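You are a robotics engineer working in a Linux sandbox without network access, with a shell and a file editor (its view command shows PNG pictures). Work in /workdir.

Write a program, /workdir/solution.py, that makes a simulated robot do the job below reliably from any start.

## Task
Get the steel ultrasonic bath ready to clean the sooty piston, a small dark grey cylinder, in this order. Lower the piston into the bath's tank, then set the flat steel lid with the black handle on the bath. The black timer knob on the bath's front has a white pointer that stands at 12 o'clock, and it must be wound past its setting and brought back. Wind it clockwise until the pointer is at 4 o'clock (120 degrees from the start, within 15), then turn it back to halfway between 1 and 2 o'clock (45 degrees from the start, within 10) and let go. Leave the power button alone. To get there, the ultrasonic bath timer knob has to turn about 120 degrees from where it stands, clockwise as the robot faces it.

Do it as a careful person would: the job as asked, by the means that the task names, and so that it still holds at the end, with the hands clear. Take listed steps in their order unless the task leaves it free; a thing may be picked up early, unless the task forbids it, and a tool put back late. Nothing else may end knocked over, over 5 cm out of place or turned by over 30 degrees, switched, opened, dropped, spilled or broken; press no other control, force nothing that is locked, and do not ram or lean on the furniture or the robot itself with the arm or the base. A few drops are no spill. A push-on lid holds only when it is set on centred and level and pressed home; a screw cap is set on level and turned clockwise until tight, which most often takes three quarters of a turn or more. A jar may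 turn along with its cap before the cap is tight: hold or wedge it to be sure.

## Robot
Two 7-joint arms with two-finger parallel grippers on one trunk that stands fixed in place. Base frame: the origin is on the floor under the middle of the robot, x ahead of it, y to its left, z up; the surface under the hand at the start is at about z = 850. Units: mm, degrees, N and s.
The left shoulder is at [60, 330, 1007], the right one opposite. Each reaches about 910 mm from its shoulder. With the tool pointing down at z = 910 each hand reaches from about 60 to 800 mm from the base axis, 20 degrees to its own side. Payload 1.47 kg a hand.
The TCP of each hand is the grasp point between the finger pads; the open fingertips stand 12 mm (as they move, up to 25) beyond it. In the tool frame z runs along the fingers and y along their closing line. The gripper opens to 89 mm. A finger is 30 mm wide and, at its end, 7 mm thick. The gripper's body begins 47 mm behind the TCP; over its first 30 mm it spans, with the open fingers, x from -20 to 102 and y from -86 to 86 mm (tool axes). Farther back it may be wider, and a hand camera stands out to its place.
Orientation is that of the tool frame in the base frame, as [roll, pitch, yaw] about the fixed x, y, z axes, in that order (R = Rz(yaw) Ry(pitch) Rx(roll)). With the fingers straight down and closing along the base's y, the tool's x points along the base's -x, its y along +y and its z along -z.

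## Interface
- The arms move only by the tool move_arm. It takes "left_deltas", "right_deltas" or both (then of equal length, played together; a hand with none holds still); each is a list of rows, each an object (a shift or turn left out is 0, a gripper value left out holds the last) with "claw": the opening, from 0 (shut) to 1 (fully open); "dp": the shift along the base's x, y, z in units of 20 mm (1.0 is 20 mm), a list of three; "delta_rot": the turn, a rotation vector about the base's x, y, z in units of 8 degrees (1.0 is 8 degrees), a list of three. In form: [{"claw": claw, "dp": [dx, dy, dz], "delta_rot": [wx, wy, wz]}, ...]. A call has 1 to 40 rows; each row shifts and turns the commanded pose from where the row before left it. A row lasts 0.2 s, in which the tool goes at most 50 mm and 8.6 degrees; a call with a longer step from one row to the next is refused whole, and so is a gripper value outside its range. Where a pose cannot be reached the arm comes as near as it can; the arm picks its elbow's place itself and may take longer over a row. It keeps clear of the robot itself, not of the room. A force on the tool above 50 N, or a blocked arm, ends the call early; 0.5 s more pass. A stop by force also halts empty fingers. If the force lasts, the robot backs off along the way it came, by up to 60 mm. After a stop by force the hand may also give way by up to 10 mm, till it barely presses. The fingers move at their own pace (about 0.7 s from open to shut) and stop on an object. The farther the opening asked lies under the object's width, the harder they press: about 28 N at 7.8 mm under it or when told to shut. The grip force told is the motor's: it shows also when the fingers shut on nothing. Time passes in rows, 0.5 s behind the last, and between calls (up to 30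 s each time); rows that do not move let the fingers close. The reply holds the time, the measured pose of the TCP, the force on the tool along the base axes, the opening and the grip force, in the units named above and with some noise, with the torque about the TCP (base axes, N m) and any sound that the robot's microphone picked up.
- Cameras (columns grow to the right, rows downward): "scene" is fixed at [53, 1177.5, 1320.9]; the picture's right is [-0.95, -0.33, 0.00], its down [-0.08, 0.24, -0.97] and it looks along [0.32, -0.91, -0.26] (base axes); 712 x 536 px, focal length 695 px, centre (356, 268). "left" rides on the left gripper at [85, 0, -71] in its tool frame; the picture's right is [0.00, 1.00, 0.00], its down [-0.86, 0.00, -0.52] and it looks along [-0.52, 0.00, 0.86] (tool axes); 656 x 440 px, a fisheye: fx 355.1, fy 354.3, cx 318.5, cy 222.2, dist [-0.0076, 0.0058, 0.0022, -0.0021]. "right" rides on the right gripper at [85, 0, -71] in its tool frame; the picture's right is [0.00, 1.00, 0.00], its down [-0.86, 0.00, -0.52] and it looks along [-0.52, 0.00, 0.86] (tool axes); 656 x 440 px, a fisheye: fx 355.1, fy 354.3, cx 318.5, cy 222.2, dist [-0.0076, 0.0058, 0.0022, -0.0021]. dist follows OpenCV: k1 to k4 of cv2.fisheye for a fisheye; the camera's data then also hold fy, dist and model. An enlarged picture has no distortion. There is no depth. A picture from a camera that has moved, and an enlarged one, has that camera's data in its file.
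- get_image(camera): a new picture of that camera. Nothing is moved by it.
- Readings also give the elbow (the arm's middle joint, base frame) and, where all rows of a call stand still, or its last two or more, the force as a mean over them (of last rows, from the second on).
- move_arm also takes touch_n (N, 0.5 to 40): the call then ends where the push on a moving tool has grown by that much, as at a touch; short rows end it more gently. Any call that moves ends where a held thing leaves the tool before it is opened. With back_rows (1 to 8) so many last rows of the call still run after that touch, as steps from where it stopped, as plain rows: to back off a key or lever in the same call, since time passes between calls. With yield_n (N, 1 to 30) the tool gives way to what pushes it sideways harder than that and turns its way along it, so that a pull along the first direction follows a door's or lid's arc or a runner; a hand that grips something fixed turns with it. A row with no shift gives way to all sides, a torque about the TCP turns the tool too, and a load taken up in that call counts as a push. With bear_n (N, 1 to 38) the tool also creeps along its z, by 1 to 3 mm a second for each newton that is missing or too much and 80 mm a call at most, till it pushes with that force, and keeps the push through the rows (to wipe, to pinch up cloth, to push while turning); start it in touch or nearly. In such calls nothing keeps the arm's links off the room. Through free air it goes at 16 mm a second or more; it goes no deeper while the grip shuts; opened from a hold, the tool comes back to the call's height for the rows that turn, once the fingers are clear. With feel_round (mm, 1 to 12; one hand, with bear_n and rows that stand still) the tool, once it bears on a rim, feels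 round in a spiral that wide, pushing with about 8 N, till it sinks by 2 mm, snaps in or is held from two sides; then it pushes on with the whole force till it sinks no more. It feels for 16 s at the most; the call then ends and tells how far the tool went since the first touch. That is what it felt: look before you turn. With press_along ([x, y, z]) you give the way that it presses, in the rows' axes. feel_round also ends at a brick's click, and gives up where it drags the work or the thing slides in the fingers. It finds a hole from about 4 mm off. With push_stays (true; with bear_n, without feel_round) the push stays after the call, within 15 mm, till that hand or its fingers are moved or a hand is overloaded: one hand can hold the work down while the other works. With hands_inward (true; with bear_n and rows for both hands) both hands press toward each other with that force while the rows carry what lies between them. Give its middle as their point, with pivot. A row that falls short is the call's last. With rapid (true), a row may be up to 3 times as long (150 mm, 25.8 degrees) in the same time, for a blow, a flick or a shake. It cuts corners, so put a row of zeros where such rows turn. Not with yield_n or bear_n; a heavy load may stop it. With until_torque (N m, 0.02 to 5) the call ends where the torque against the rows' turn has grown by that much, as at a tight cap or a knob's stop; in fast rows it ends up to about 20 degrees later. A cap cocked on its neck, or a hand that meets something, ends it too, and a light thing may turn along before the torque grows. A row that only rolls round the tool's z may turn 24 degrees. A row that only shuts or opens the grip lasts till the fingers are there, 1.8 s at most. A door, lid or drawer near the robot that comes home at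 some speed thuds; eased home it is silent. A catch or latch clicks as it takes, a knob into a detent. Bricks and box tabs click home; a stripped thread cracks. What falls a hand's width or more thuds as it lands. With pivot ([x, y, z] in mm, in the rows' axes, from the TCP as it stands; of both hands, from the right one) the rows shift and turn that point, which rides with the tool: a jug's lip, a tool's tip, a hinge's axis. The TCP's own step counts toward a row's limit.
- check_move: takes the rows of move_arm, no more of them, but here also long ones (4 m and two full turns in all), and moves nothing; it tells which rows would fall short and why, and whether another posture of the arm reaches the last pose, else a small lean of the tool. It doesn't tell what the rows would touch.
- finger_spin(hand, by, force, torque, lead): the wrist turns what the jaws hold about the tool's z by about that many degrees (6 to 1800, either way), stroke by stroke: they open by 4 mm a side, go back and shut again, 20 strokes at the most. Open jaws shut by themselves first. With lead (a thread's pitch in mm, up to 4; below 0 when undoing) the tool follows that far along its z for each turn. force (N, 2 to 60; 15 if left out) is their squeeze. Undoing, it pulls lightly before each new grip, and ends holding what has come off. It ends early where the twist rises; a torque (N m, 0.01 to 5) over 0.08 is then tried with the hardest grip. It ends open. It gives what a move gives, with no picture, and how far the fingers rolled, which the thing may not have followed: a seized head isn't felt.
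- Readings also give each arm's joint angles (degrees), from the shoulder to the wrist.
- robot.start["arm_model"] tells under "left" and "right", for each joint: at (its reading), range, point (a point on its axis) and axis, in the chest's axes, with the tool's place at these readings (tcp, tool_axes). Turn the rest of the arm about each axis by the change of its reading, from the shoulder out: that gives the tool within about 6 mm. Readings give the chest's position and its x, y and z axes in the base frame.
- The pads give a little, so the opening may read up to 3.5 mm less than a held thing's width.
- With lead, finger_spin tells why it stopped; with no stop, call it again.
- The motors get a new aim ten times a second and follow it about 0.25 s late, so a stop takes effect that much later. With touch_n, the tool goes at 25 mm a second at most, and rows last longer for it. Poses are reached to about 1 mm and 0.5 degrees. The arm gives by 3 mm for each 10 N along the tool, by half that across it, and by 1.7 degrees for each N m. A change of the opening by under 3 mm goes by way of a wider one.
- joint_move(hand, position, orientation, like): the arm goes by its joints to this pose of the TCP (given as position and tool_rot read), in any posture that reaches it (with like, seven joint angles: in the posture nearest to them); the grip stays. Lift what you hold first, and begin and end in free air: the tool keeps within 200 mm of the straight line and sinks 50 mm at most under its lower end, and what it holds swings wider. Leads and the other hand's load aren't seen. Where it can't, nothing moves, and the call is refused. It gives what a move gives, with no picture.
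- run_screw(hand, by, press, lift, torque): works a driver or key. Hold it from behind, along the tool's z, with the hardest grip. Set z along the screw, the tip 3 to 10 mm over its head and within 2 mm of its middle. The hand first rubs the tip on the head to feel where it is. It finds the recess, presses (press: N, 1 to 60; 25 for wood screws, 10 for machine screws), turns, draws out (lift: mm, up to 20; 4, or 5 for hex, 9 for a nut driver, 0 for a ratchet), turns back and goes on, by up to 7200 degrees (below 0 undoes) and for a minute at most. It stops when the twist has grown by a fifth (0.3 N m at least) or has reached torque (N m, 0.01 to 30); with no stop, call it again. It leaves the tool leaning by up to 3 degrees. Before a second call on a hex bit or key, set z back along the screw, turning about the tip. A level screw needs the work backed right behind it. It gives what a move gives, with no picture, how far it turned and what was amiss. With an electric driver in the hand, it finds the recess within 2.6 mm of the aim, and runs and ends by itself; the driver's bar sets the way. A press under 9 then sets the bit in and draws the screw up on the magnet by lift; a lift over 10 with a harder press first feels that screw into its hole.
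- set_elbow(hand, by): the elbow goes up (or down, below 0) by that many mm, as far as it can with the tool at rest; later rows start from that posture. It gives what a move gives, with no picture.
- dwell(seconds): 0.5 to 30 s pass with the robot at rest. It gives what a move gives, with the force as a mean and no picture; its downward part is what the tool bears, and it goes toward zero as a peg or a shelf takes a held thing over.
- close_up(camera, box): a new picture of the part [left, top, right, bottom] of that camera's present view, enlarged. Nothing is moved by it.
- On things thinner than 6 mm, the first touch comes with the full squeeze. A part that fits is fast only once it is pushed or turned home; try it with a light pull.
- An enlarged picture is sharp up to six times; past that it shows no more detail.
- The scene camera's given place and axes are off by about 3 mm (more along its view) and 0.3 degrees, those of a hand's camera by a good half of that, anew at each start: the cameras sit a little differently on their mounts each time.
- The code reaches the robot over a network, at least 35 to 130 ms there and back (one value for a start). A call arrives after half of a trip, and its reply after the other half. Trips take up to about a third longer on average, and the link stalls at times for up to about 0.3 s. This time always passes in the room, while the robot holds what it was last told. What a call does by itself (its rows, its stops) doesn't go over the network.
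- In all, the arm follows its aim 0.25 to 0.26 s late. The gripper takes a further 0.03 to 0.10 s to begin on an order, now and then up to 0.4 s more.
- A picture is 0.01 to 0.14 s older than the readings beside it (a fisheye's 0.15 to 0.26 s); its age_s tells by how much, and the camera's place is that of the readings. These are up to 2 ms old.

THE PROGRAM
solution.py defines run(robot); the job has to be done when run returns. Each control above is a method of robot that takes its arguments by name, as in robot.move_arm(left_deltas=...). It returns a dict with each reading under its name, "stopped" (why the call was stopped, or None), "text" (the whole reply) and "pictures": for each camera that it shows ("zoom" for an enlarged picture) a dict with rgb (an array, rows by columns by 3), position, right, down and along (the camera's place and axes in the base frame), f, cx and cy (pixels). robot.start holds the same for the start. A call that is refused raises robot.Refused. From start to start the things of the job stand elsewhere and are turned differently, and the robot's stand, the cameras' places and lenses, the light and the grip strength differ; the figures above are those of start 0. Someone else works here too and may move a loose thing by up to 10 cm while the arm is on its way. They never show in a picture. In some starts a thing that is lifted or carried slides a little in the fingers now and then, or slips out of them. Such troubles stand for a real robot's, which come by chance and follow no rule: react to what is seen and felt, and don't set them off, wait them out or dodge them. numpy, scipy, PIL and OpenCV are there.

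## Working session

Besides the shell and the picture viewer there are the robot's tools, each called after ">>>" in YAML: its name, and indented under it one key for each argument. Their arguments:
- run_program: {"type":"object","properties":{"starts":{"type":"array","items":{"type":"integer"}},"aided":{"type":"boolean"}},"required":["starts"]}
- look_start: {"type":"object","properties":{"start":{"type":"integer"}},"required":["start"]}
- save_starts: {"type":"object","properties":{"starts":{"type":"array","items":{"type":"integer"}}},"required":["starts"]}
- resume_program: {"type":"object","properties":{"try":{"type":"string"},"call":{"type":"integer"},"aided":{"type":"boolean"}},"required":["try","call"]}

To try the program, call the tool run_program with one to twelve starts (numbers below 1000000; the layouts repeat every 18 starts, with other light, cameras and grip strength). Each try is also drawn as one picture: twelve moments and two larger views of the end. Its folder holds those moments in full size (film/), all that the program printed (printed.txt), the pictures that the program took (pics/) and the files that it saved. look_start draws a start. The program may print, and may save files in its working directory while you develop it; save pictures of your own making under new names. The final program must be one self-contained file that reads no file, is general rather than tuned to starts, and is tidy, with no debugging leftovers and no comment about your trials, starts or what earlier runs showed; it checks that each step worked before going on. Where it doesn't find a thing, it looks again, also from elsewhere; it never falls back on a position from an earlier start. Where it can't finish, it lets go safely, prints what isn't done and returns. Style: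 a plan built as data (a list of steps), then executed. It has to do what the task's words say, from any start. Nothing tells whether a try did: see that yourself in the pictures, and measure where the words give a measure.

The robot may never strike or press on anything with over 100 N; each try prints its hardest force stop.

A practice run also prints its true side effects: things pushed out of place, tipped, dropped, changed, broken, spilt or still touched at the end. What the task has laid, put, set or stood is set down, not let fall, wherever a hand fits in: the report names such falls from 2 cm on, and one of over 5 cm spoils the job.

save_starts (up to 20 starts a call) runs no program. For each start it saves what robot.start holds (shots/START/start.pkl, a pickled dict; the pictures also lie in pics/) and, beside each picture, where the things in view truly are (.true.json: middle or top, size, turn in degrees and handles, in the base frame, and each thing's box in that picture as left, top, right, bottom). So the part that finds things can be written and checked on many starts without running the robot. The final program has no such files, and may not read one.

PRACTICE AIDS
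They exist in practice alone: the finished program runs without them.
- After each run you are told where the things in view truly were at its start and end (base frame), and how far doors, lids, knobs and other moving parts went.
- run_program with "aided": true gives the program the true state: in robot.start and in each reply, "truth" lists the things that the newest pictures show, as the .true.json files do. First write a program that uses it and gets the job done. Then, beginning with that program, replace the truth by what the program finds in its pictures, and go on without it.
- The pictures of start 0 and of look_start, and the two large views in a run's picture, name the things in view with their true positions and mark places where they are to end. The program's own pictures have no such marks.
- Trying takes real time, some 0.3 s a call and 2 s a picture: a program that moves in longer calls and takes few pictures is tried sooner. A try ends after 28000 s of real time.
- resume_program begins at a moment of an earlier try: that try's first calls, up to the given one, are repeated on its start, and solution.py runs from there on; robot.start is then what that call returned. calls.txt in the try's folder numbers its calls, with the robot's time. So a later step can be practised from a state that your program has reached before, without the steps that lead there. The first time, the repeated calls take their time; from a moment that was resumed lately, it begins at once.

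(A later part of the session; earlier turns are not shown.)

View /workdir/pics/m_left0.png

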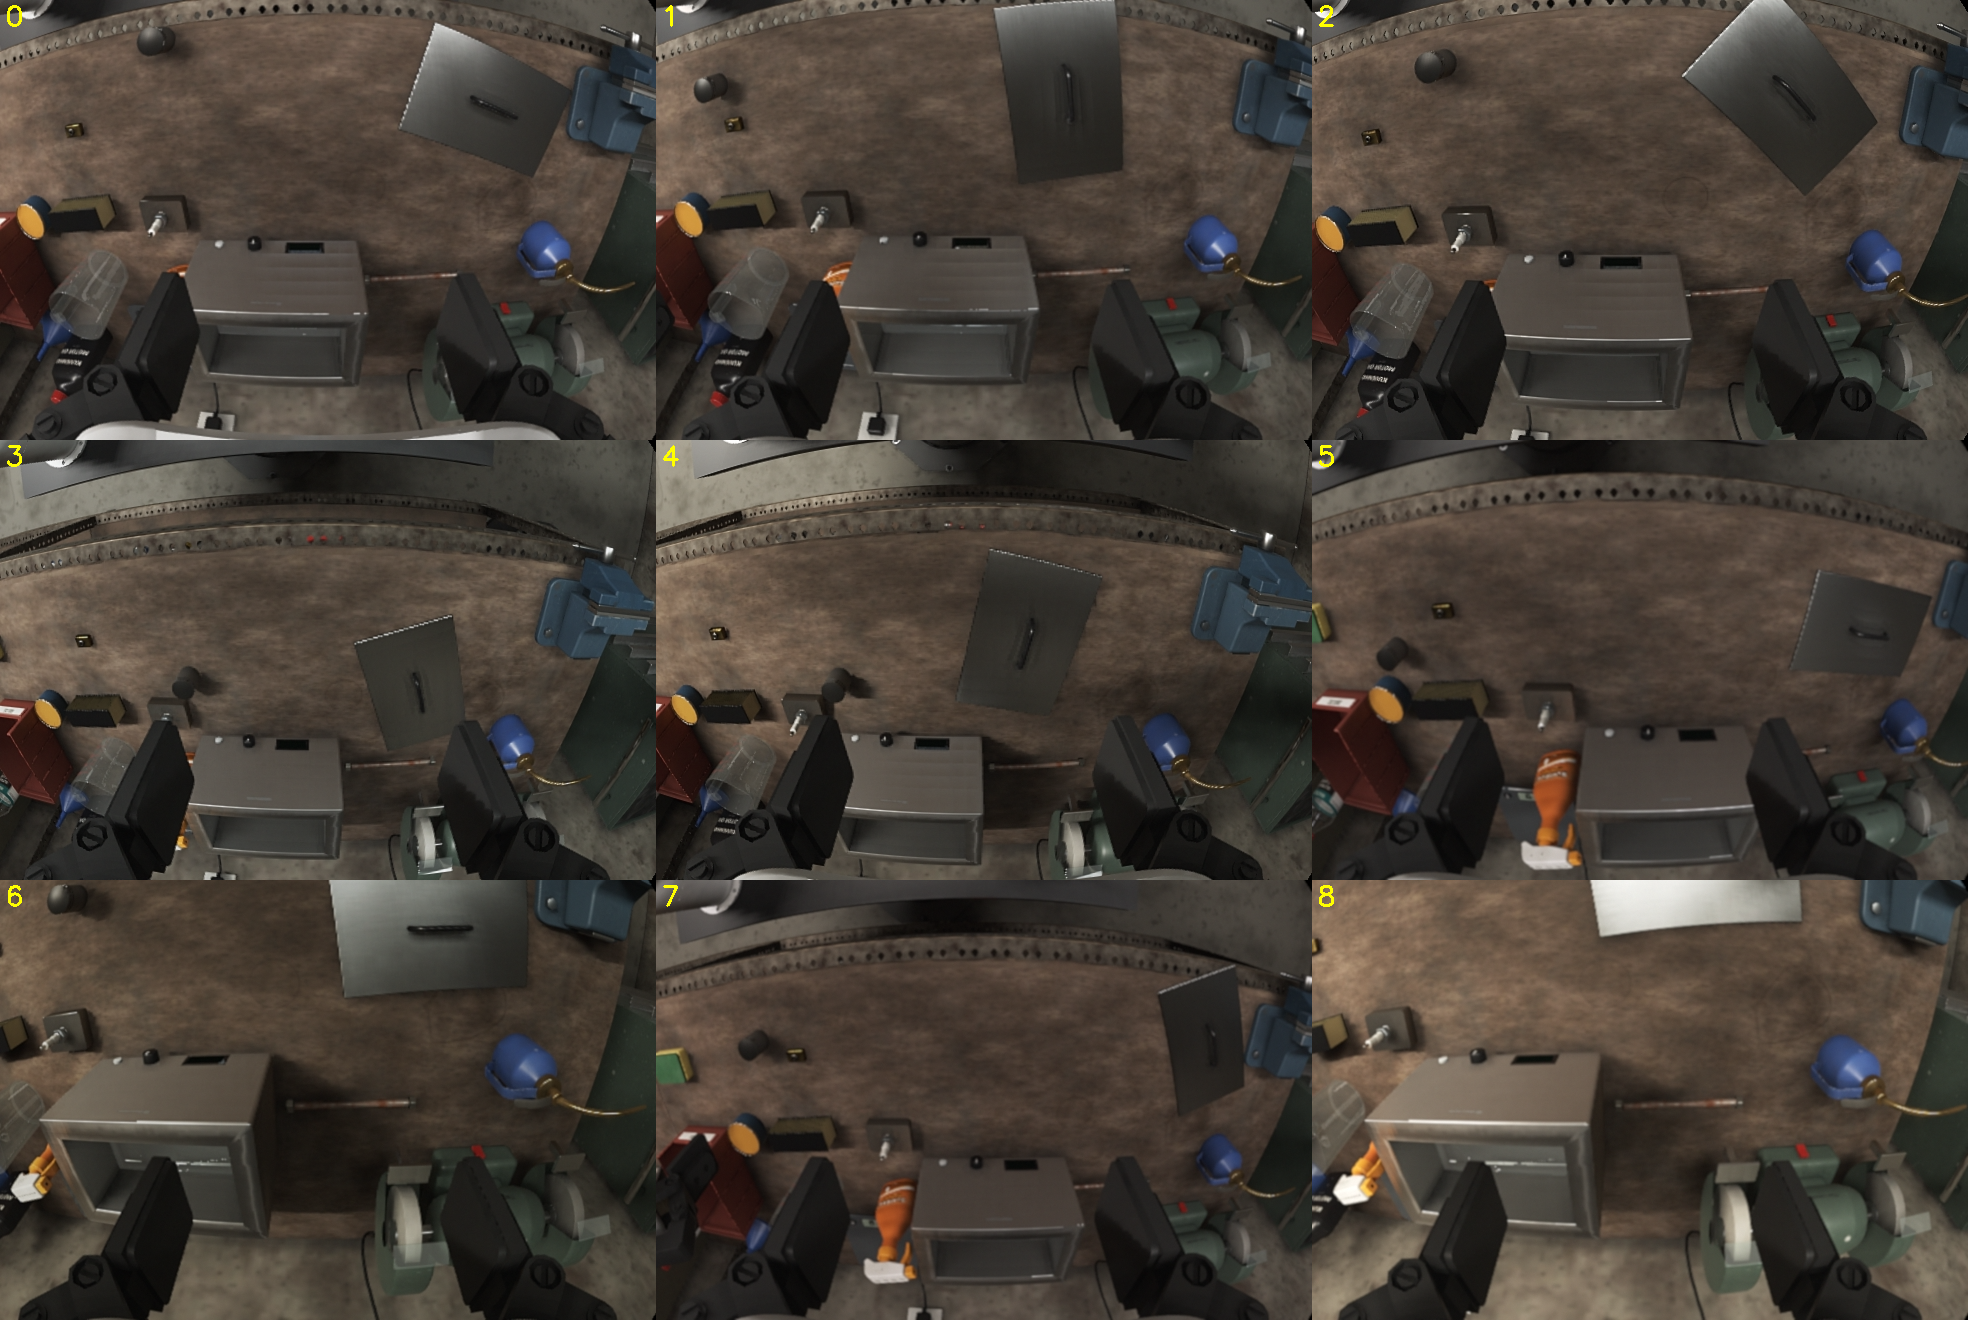

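View /workdir/pics/m_scene0.png

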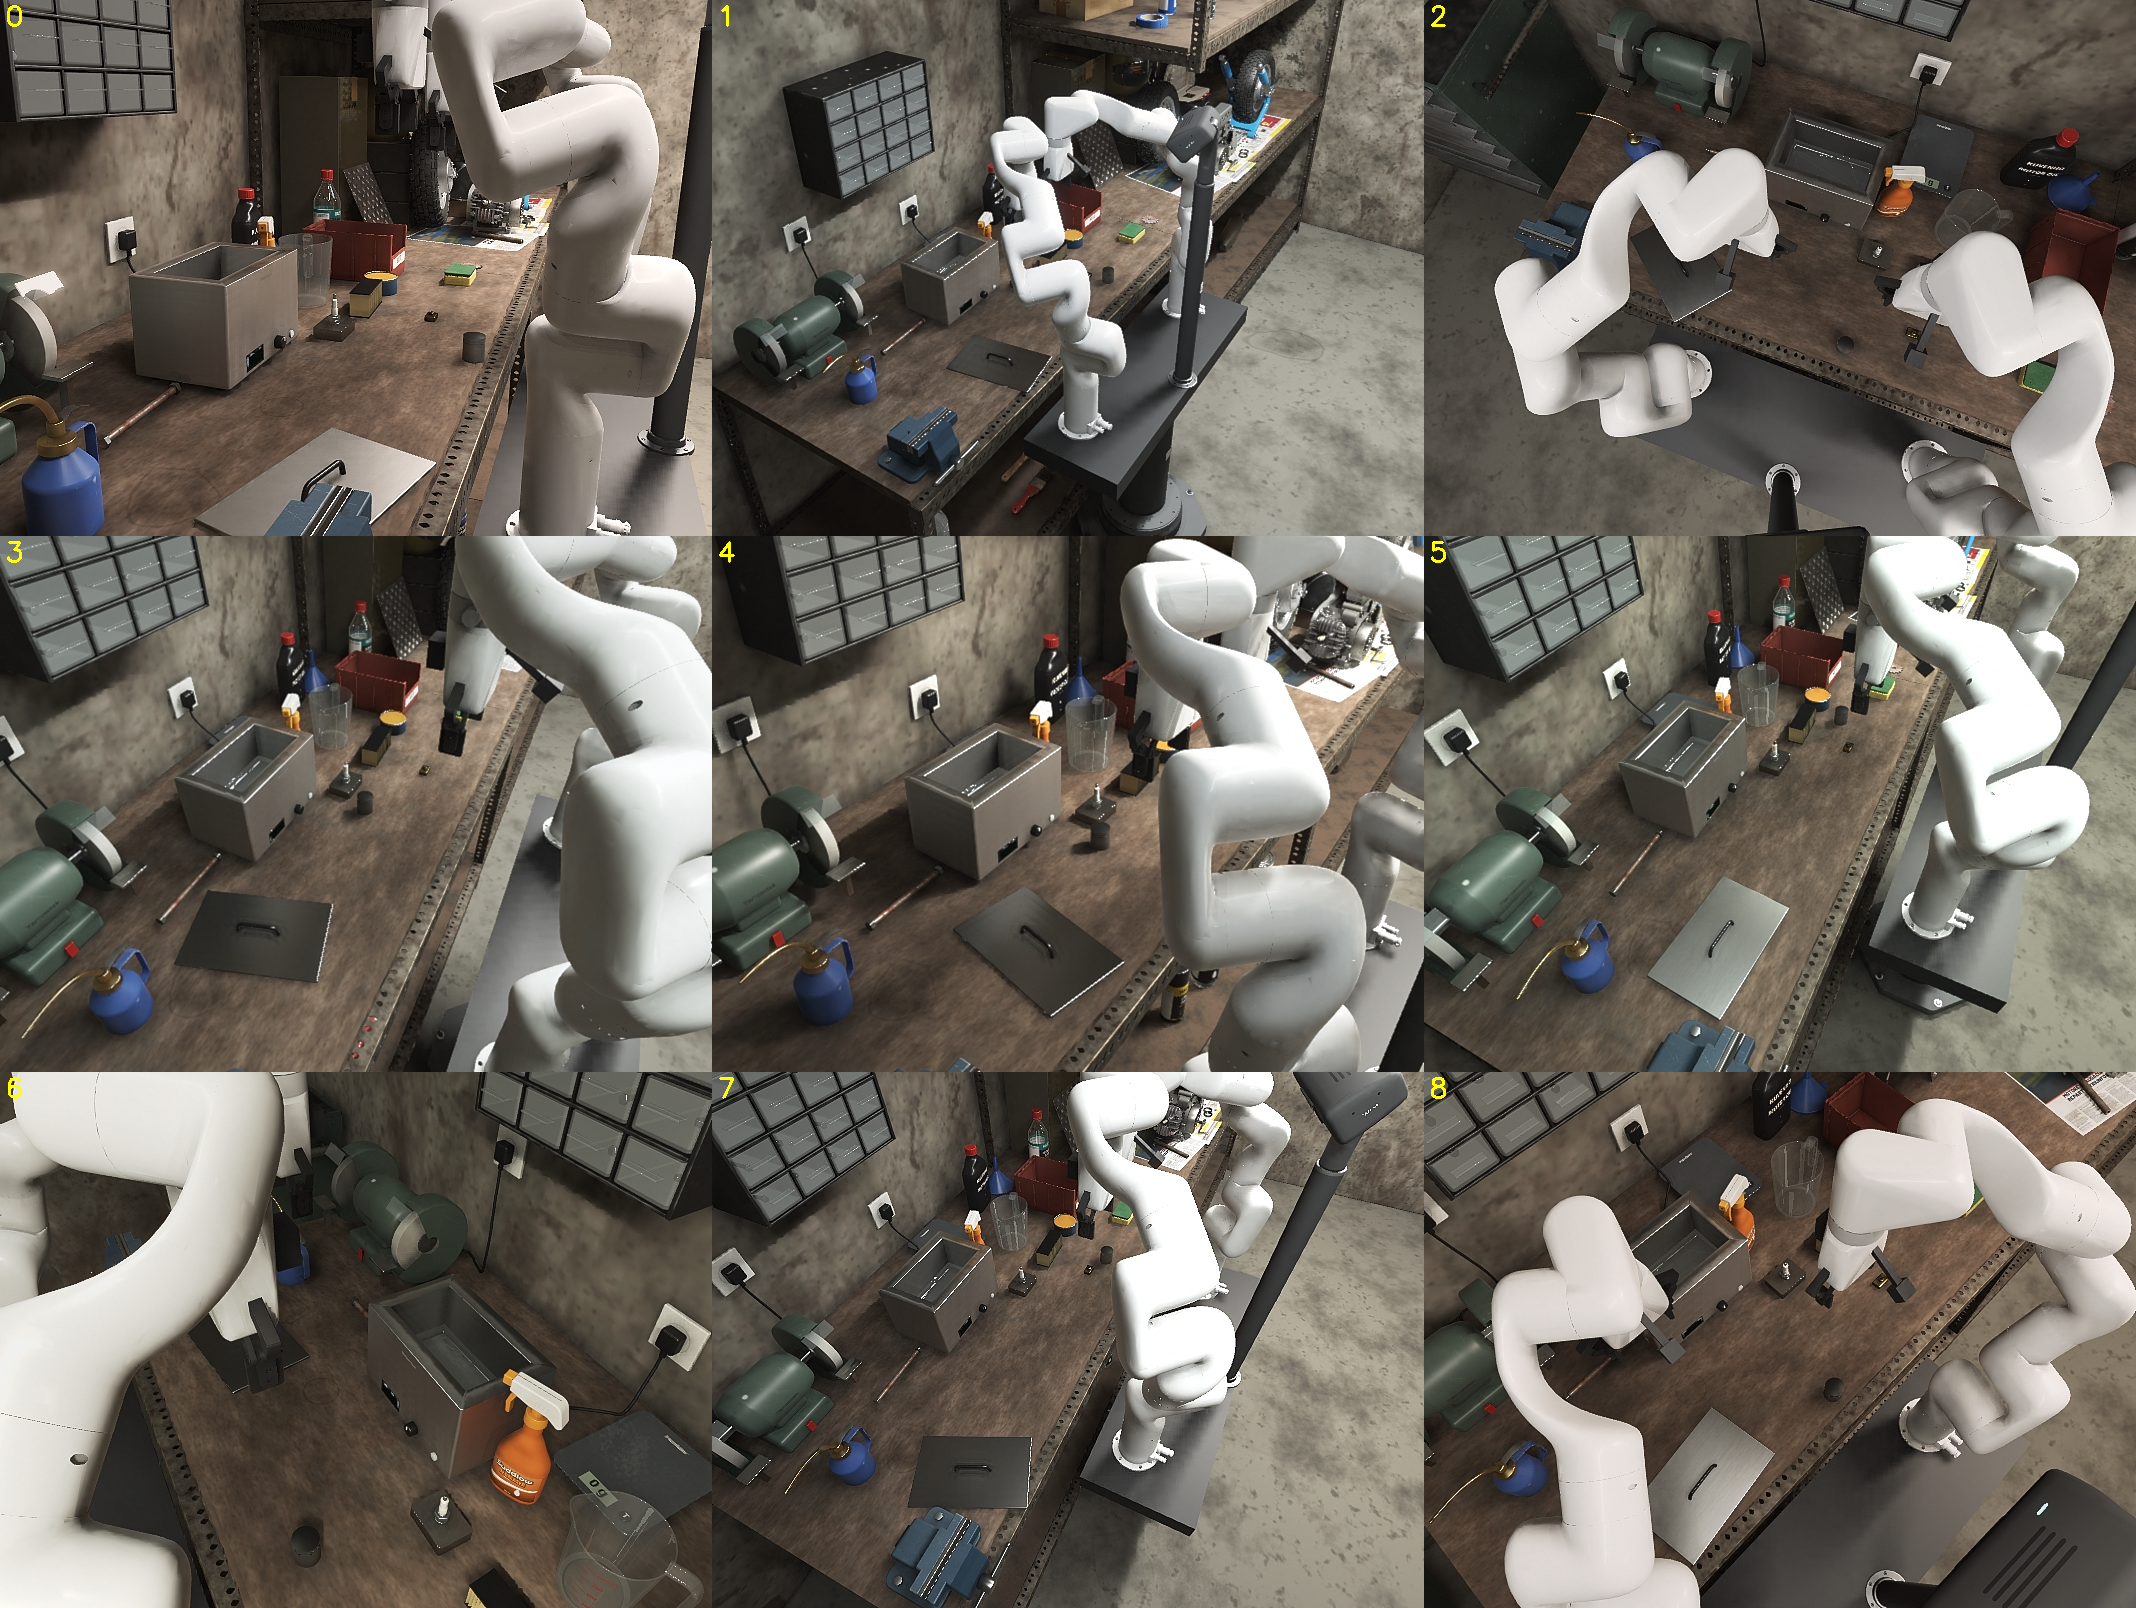

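View /workdir/pics/m_left1.png

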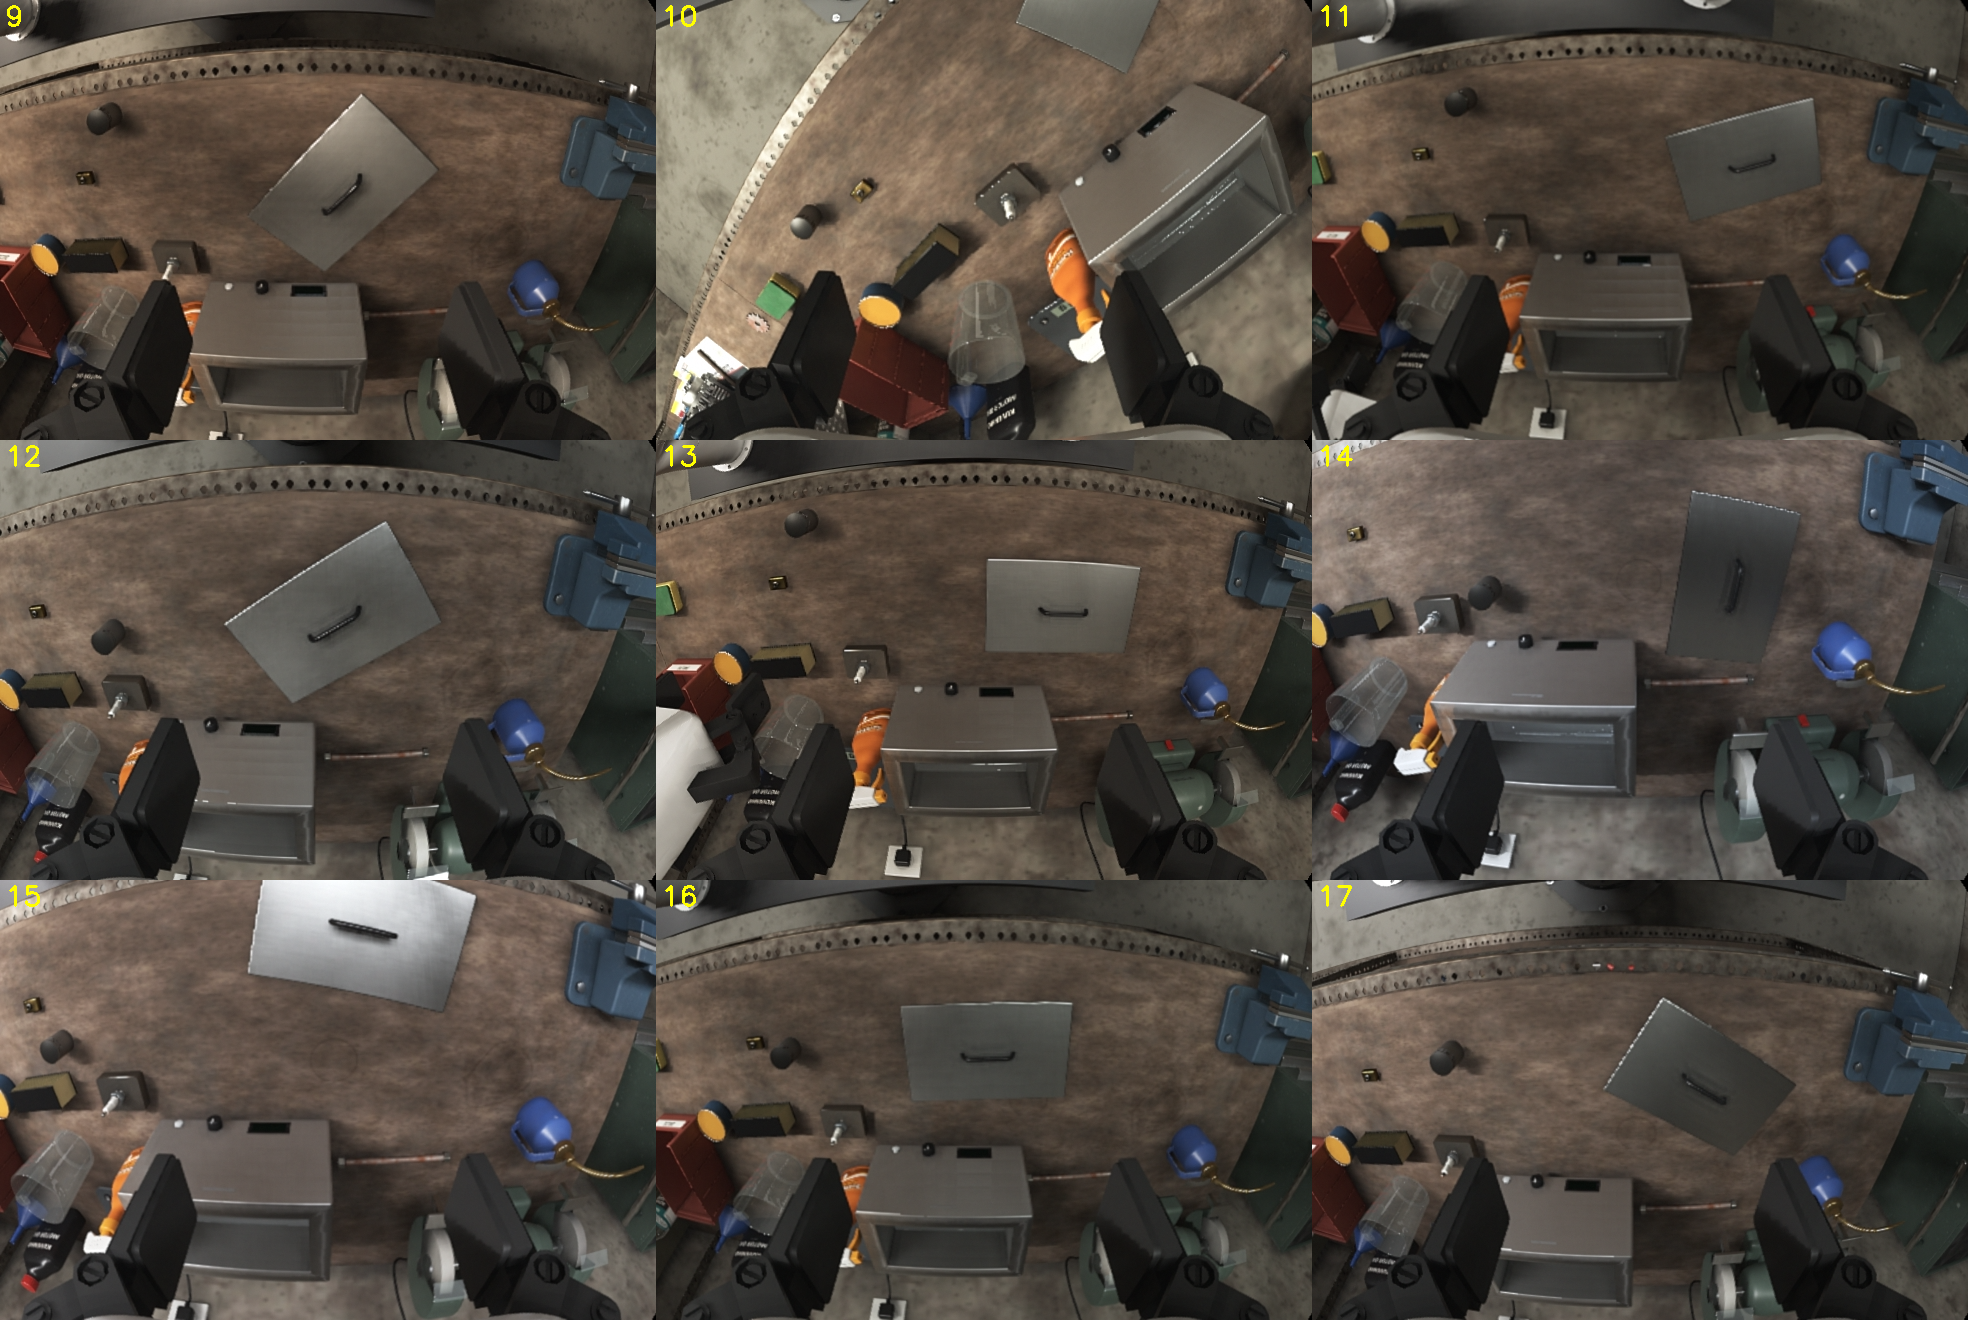

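View /workdir/pics/m_scene1.png

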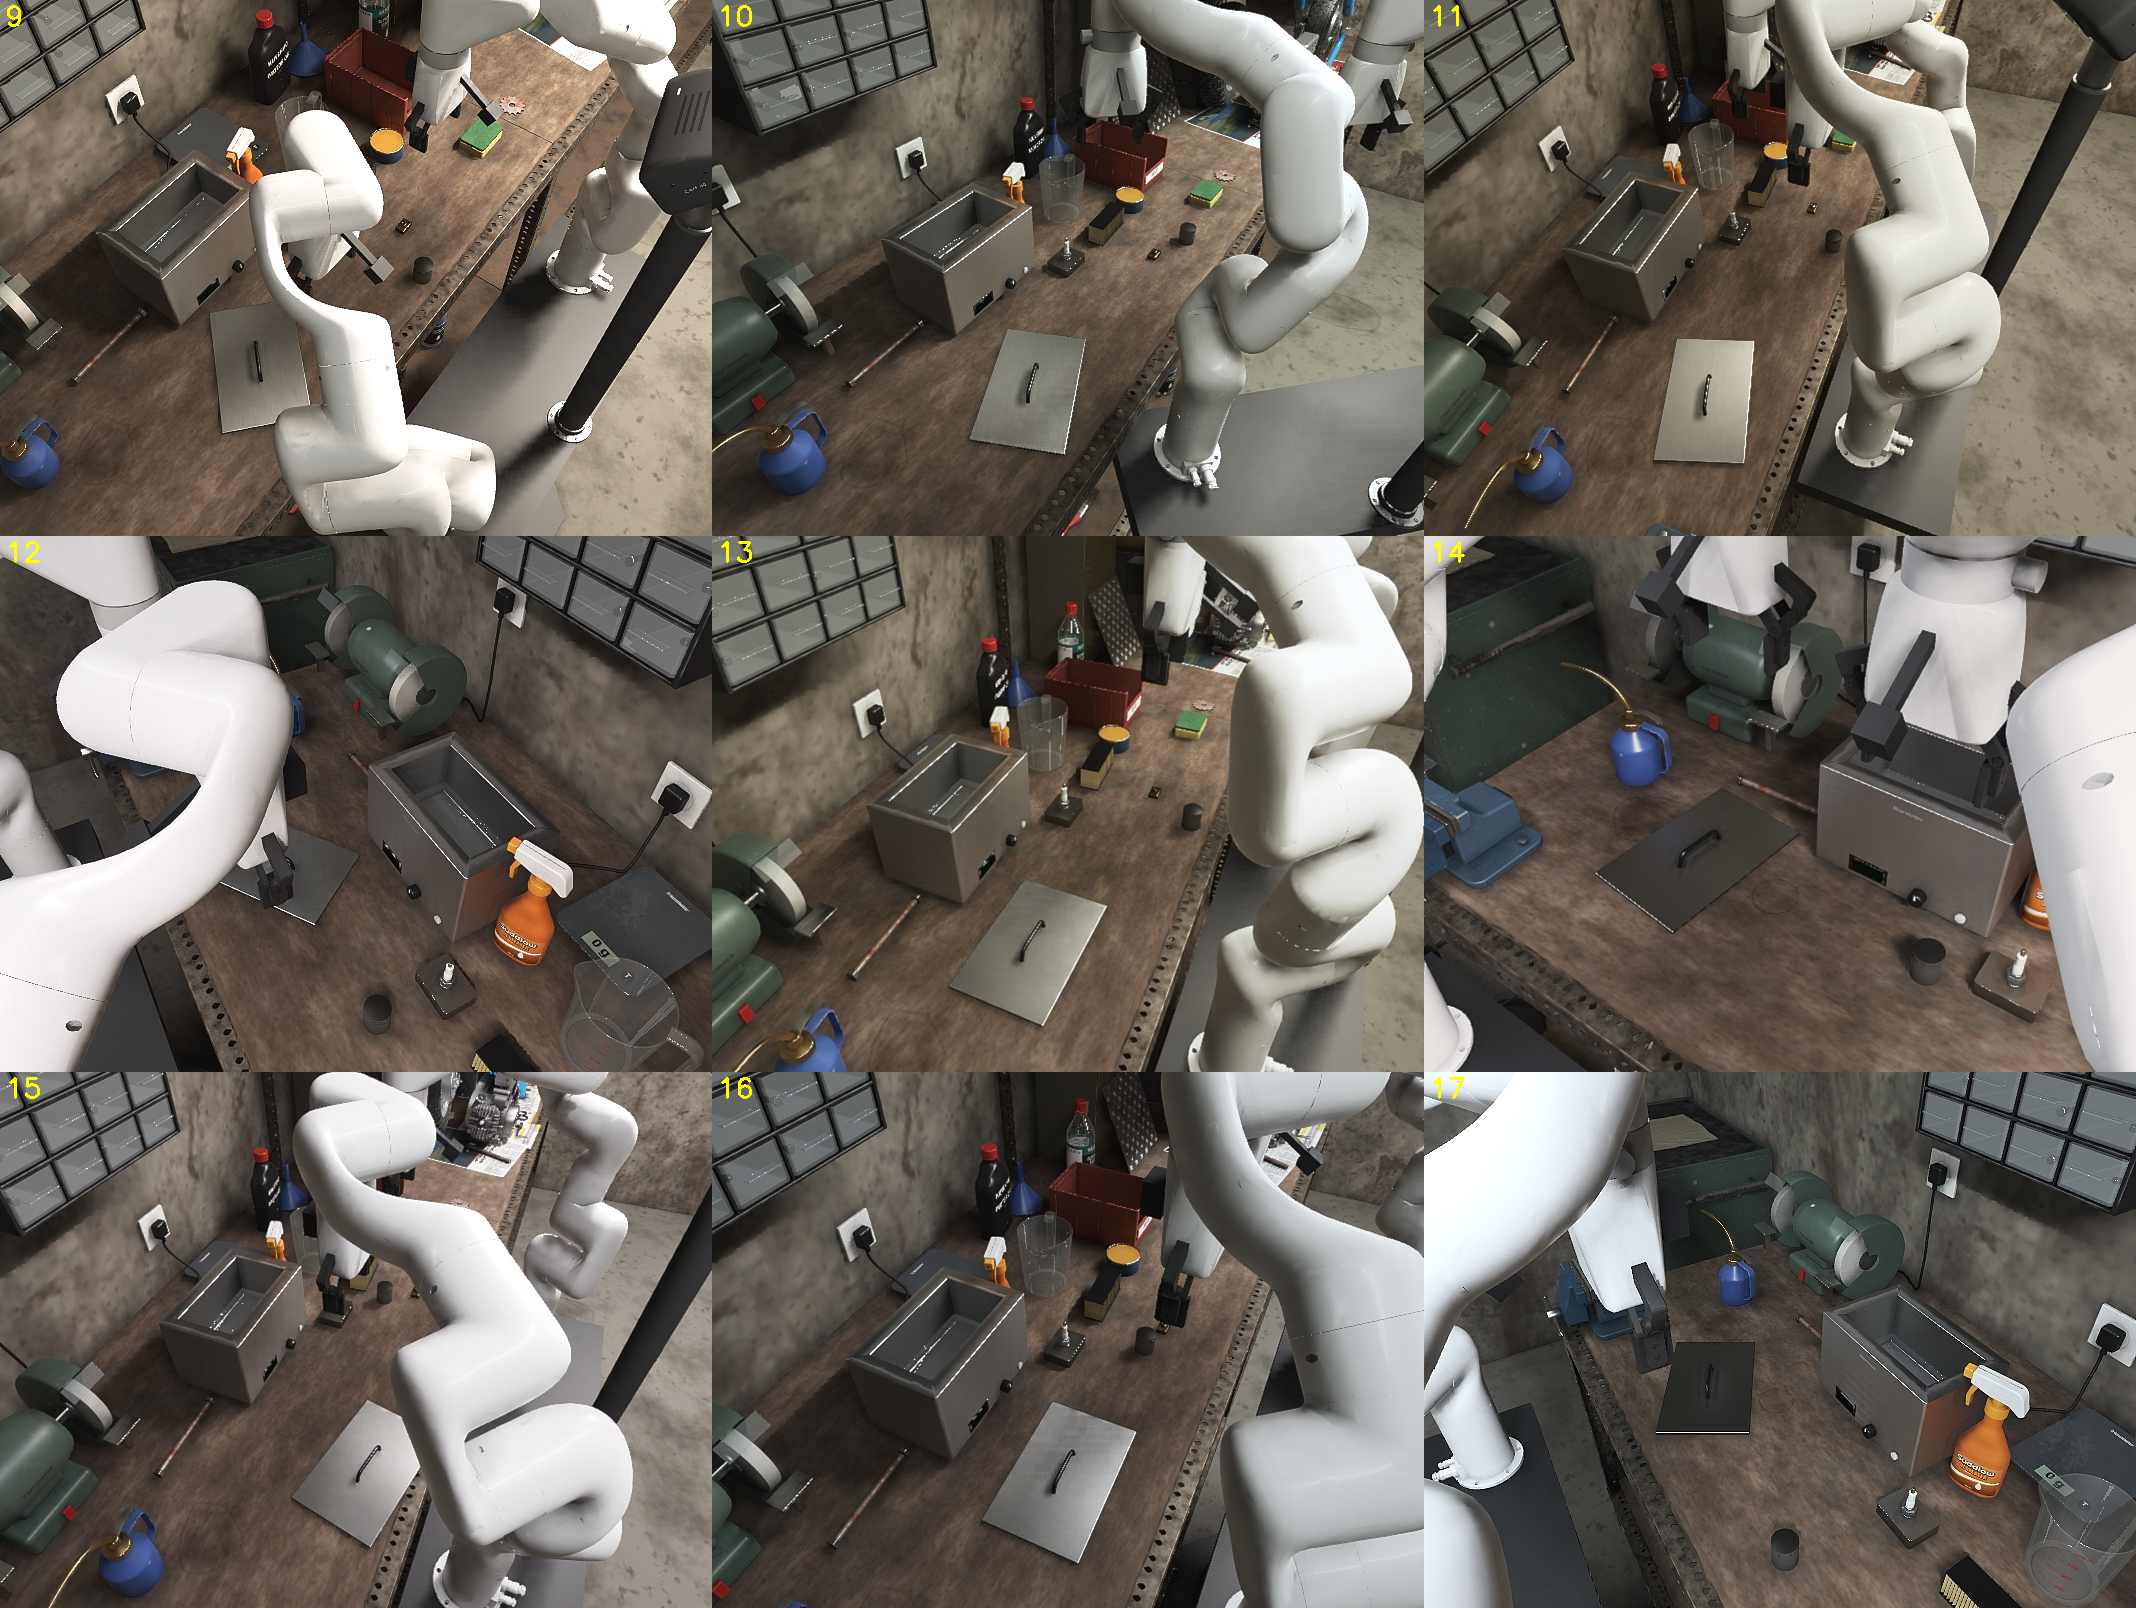

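>>> look_start:
  start: 10

```text
time: 0.0
left_position: [371.3, 433.1, 1253.9]
left_tool_rot: [-180.0, 0.0, -180.0]
left_contact_force: [0.5, -0.3, -0.1]
left_moment: [-0.01, -0.03, 0.01]
left_grip_width: 89.0
left_gripper_force: 0.1
left_joint angles: [-78.3, -25.4, 37.1, 85.0, 16.6, 114.8, 143.2]
left_elbow: [73.0, 238.4, 1290.5]
right_position: [320.1, 16.5, 1229.0]
right_tool_rot: [180.0, 0.0, 180.0]
right_contact_force: [-0.2, 0.8, -0.1]
right_moment: [-0.02, 0.01, 0.04]
right_grip_width: 88.6
right_gripper_force: 0.0
right_joint angles: [45.3, 0.2, 7.9, 72.5, 0.0, 107.3, -126.9]
right_elbow: [92.3, -286.6, 1299.0]
chest position: [-0.2, -0.0, 1007.0]
chest axes: [[1.0, 0.0, 0.0], [0.0, 1.0, 0.0], [0.0, 0.0, 1.0]]
pictures: runs/002_start10/pics/000_scene.png, runs/002_start10/pics/000_right.png, runs/002_start10/pics/000_left.png
```

```bash
mkdir -p /workdir/dev && cd /workdir/dev && cat > base.py <<'E'
import numpy as np, cv2, pickle, time
from scipy.spatial.transform import Rotation as Rot

def rot(axis, deg):
    a=np.asarray(axis,float); return Rot.from_rotvec(a/np.linalg.norm(a)*np.radians(deg)).as_matrix()
X,Y,Z=np.eye(3)
def down(yaw=0,lean=0):
    # camera side points along heading yaw; lean tips the fingers toward the camera side
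    return rot(Z,yaw)@rot(Y,-lean)@np.diag([1.,-1,-1])
def look(direction, up):
    pass
class B:
    def __init__(s,robot):
        s.r=robot; s.last=robot.start; s.n=0
    def pose(s,h):
        return np.array(s.last[h+'_position']),Rot.from_euler('xyz',s.last[h+'_tool_rot'],degrees=True).as_matrix()
    def rows(s,h,p,R=None,claw=None,step=40,turn=8):
        p0,R0=s.pose(h)
        if R is None:R=R0
        d=np.asarray(p,float)-p0; w=np.degrees(Rot.from_matrix(R@R0.T).as_rotvec())
        n=int(max(1,np.ceil(np.linalg.norm(d)/step),np.ceil(np.linalg.norm(w)/turn)))
        row={'dp':list(d/n/20),'delta_rot':list(w/n/8)}
        if claw is not None: row['claw']=claw
        return [dict(row) for _ in range(n)]
    def go(s,h,p,R=None,claw=None,step=40,turn=8,**k):
        rows=s.rows(h,p,R,claw,step,turn)
        for i in range(0,len(rows),40):
            s.last=s.r.move_arm(**{h+'_deltas':rows[i:i+40]},**k)
            if s.last['stopped']:break
        s.say(h,p); return s.last
    def say(s,h,p=None):
        l=s.last
        print(l['time'],h,None if p is None else np.round(p,1),l[h+'_position'],l[h+'_tool_rot'],'F',l[h+'_contact_force'],'M',l[h+'_moment'],'w',l[h+'_grip_width'],l[h+'_gripper_force'],'q',l[h+'_joint angles'],l['stopped'],list(l.get('pictures',{})))
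    def claw(s,h,c):
        s.last=s.r.move_arm(**{h+'_deltas':[{'claw':c}]}); s.say(h)
    def jm(s,h,p,R,like=None):
        k={} if like is None else {'like':list(map(float,like))}
        s.last=s.r.joint_move(hand=h,position=list(map(float,p)),orientation=list(map(float,Rot.from_matrix(R).as_euler('xyz',degrees=True))),**k); s.say(h,p)
    def pic(s,c,name,box=None):
        r=s.r.get_image(camera=c) if box is None else s.r.close_up(camera=c,box=box)
        p=r['pictures'][c if box is None else 'zoom']
        d={k:v for k,v in r.items() if k!='pictures'}; d['pic']=p
        pickle.dump(d,open(name+'.pkl','wb')); cv2.imwrite('my_'+name+'.png',p['rgb'][...,::-1]); return r
E
cat > e1.py <<'E'
def run(robot):
    b=B(robot)
    b.go('right',[300,-300,1230]); print(b.last['text'])
    b.jm('left',[450,200,1200],down(0,20),like=[-20,0,0,90,0,70,0]); print(b.last['text'])
    b.go('left',[600,160,1200],down(0,20))
    r=b.pic('left','top1'); print(r['text'], r.keys())
    r=b.pic('left','top1z',[160,60,500,330]); print(r['text'], {k:(v if k!='rgb' else v.shape) for k,v in r['pictures']['zoom'].items()})
    b.go('left',[630,160,1130],down(0,31))
    b.pic('left','top2')
    b.go('left',[400,160,1150],down(0,45))
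    b.go('left',[400,126,960],down(0,85))
    b.pic('left','front1')
    b.pic('left','front1z',[260,170,380,260])
    b.go('left',[350,60,1100],down(0,0))
    r=robot.check_move(left_deltas=[{'dp':[30,0,0]},{'dp':[-30,0,0],'delta_rot':[0,0,30]}]); print(r['text'], r.keys())
    # right camera sees left gripper from the side
    R=rot(Z,90)@down(0,121)
    b.jm('right',[350,-130,1100],R,like=[0,0,0,60,90,60,0])
    b.pic('right','g_side_open')
    b.claw('left',0.45)
    b.pic('right','g_side_40')
    b.go('left',[350,80,1100],down(90,0))
    b.pic('right','g_front_40')
    b.claw('left',1)
    b.pic('right','g_front_89')
    b.claw('left',0.25)
    b.pic('right','g_front_22')
    b.claw('left',0)
    b.pic('right','g_front_0')
E
cat base.py e1.py > ../solution.py
```

```text
(no output)
```

>>> run_program:
  starts: [0]
  aided: true

```text
start 0: the program crashed; ended at 18 s after 14 calls; force stops 0; side effects: none; picture: runs/003_start0/film.png
truly, at the start (base frame, mm): sooty piston middle [229.0, 7.0, 873.0], turned 47.0 degrees; bath lid middle [325.0, 492.0, 866.0], turned -105.0 degrees; ultrasonic bath middle [650.0, 160.0, 940.0], turned -90.0 degrees; ultrasonic bath timer knob middle [553.0, 126.0, 882.0], turned to 0.0 degrees (shut 0.0, open 270.0); degreaser bottle trigger middle [640.0, 9.0, 1030.0], turned to -0.0 degrees (shut 0.0, open 20.0); new spark plug middle [510.0, -30.0, 894.0], turned -90.0 degrees; brass jet block middle [350.0, -180.0, 858.0], turned -90.0 degrees; spark plug stand middle [510.0, -30.0, 861.0], turned -90.0 degrees; new air filter middle [500.0, -200.0, 877.0], turned -86.0 degrees; ultrasonic bath power button middle [559.0, 65.0, 876.0], slid to -0.0 (shut 0.0, open 2.0); degreaser bottle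 middle [650.0, -20.0, 962.0], turned -70.0 degrees
truly, at the end (base frame, mm): sooty piston middle [229.0, 7.0, 873.0], turned 47.0 degrees; bath lid middle [325.0, 492.0, 866.0], turned -105.0 degrees; ultrasonic bath middle [650.0, 160.0, 940.0], turned -90.0 degrees; ultrasonic bath timer knob middle [553.0, 126.0, 882.0], turned to 0.0 degrees (shut 0.0, open 270.0); new spark plug middle [510.0, -30.0, 894.0], turned -90.0 degrees; spark plug stand middle [510.0, -30.0, 861.0], turned -90.0 degrees; degreaser bottle trigger middle [640.0, 9.0, 1030.0], turned to -0.0 degrees (shut 0.0, open 20.0); ultrasonic bath power button middle [559.0, 65.0, 876.0], slid to -0.0 (shut 0.0, open 2.0); brass jet block middle [350.0, -180.0, 858.0], turned -90.0 degrees; degreaser bottle middle [650.0, -20.0, 962.0], turned -70.0 degrees; new air filter middle [500.0, -200.0, 877.0], turned -86.0 degrees; sponge middle [350.0, -500.0, 866.0]; open grease tin middle [510.0, -340.0, 868.0], turned -90.0 degrees; measuring jug middle [650.0, -220.0, 922.0], turned -70.0 degrees
truly, parts that move: ultrasonic bath timer knob turns from 0 (shut) to 270 (open) degrees: 0 at the start, 0 to 0 on the way, 0 at the end; degreaser bottle trigger turns from 0 (shut) to 20 (open) degrees: -0 at the start, -0 to -0 on the way, -0 at the end; ultrasonic bath power button slides from 0 (shut) to 2 (open) mm: -0 at the start, -0 to -0 on the way, -0 at the end; bottom third small-parts cabinet drawer slides from 0 (shut) to 125 (open) mm: 0 at the start, 0 to 0 on the way, 0 at the end; bottom second small-parts cabinet drawer slides from 0 (shut) to 125 (open) mm: 0 at the start, 0 to 0 on the way, 0 at the end; bottom right small-parts cabinet drawer slides from 0 (shut) to 125 (open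) mm: 0 at the start, 0 to 0 on the way, 0 at the end; third third small-parts cabinet drawer slides from 0 (shut) to 125 (open) mm: 0 at the start, 0 to 0 on the way, 0 at the end; third second small-parts cabinet drawer slides from 0 (shut) to 125 (open) mm: 0 at the start, 0 to 0 on the way, 0 at the end
[0.0, 1.0, 0.0], [0.0, 0.0, 1.0]]
7.2 left [ 600  160 1200] [599.8, 157.9, 1201.3] [-179.8, -20.0, -0.4] F [-0.4, -0.9, 0.6] M [0.01, -0.02, 0.03] w 88.6 0.1 q [1.5, 6.6, 21.1, 77.2, -10.0, 78.2, 22.2] None []
taken dict_keys(['stopped', 'text', 'taken', 'truth', 'pictures'])
1.63 times; it has an f, cx and cy of its own {'position': array([ 656.8,  158.6, 1295. ]), 'right': array([-0.0077, -1.    , -0.0042]), 'down': array([-0.9814,  0.0068,  0.1917]), 'along': array([-0.1916,  0.0057, -0.9814]), 'f': 579.5, 'cx': 301.5, 'cy': 386.2, 'age_s': 0.17, 'rgb': (656, 656, 3)}
8.7 left [ 630  160 1130] [629.6, 161.5, 1130.3] [179.6, -31.0, 0.4] F [0.3, -1.0, -0.4] M [-0.01, 0.04, -0.01] w 88.6 0.2 q [0.1, 0.7, 19.5, 101.0, -13.1, 49.6, 25.7] None []
10.8 left [ 400  160 1150] [399.6, 160.4, 1148.7] [-180.0, -45.1, 0.1] F [-0.2, 0.4, 0.3] M [0.05, 0.0, 0.0] w 88.6 0.2 q [9.5, -51.1, 20.2, 144.0, -6.0, 44.4, 31.1] None []
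14.2 left [400 126 960] [400.8, 126.6, 960.8] [-177.3, -84.7, -2.6] F [1.0, 0.7, 0.3] M [-0.03, -0.01, -0.02] w 88.6 0.0 q [48.1, -20.3, 10.7, 168.0, -113.6, 66.2, 152.3] None []
17.3 left [ 350   60 1100] [350.3, 58.7, 1100.3] [179.9, -0.4, -0.2] F [1.2, -0.7, 0.2] M [0.01, 0.01, 0.0] w 88.6 0.0 q [69.6, -17.2, -22.0, 111.3, -6.6, 84.4, 49.0] None []
left hand would fall short: row 1, 2 (row 1: the arm is stretched; short by 319.0 mm and 0.0 degrees; another posture of the arm reaches the last pose) dict_keys(['stopped', 'text', 'left hand would fall short', 'truth', 'pictures'])
Traceback (most recent call last):
  File "solution.py", line 61, in run
    b.jm('right',[350,-130,1100],R,like=[0,0,0,60,90,60,0])
    ~~~~^^^^^^^^^^^^^^^^^^^^^^^^^^^^^^^^^^^^^^^^^^^^^^^^^^^
  File "solution.py", line 38, in jm
    s.last=s.r.joint_move(hand=h,position=list(map(float,p)),orientation=list(map(float,Rot.from_matrix(R).as_euler('xyz',degrees=True))),**k); s.say(h,p)
           ~~~~~~~~~~~~~~^^^^^^^^^^^^^^^^^^^^^^^^^^^^^^^^^^^^^^^^^^^^^^^^^^^^^^^^^^^^^^^^^^^^^^^^^^^^^^^^^^^^^^^^^^^^^^^^^^^^^^^^^^^^^^^^^^^^^
Refused: it found no way there; nothing moved
```

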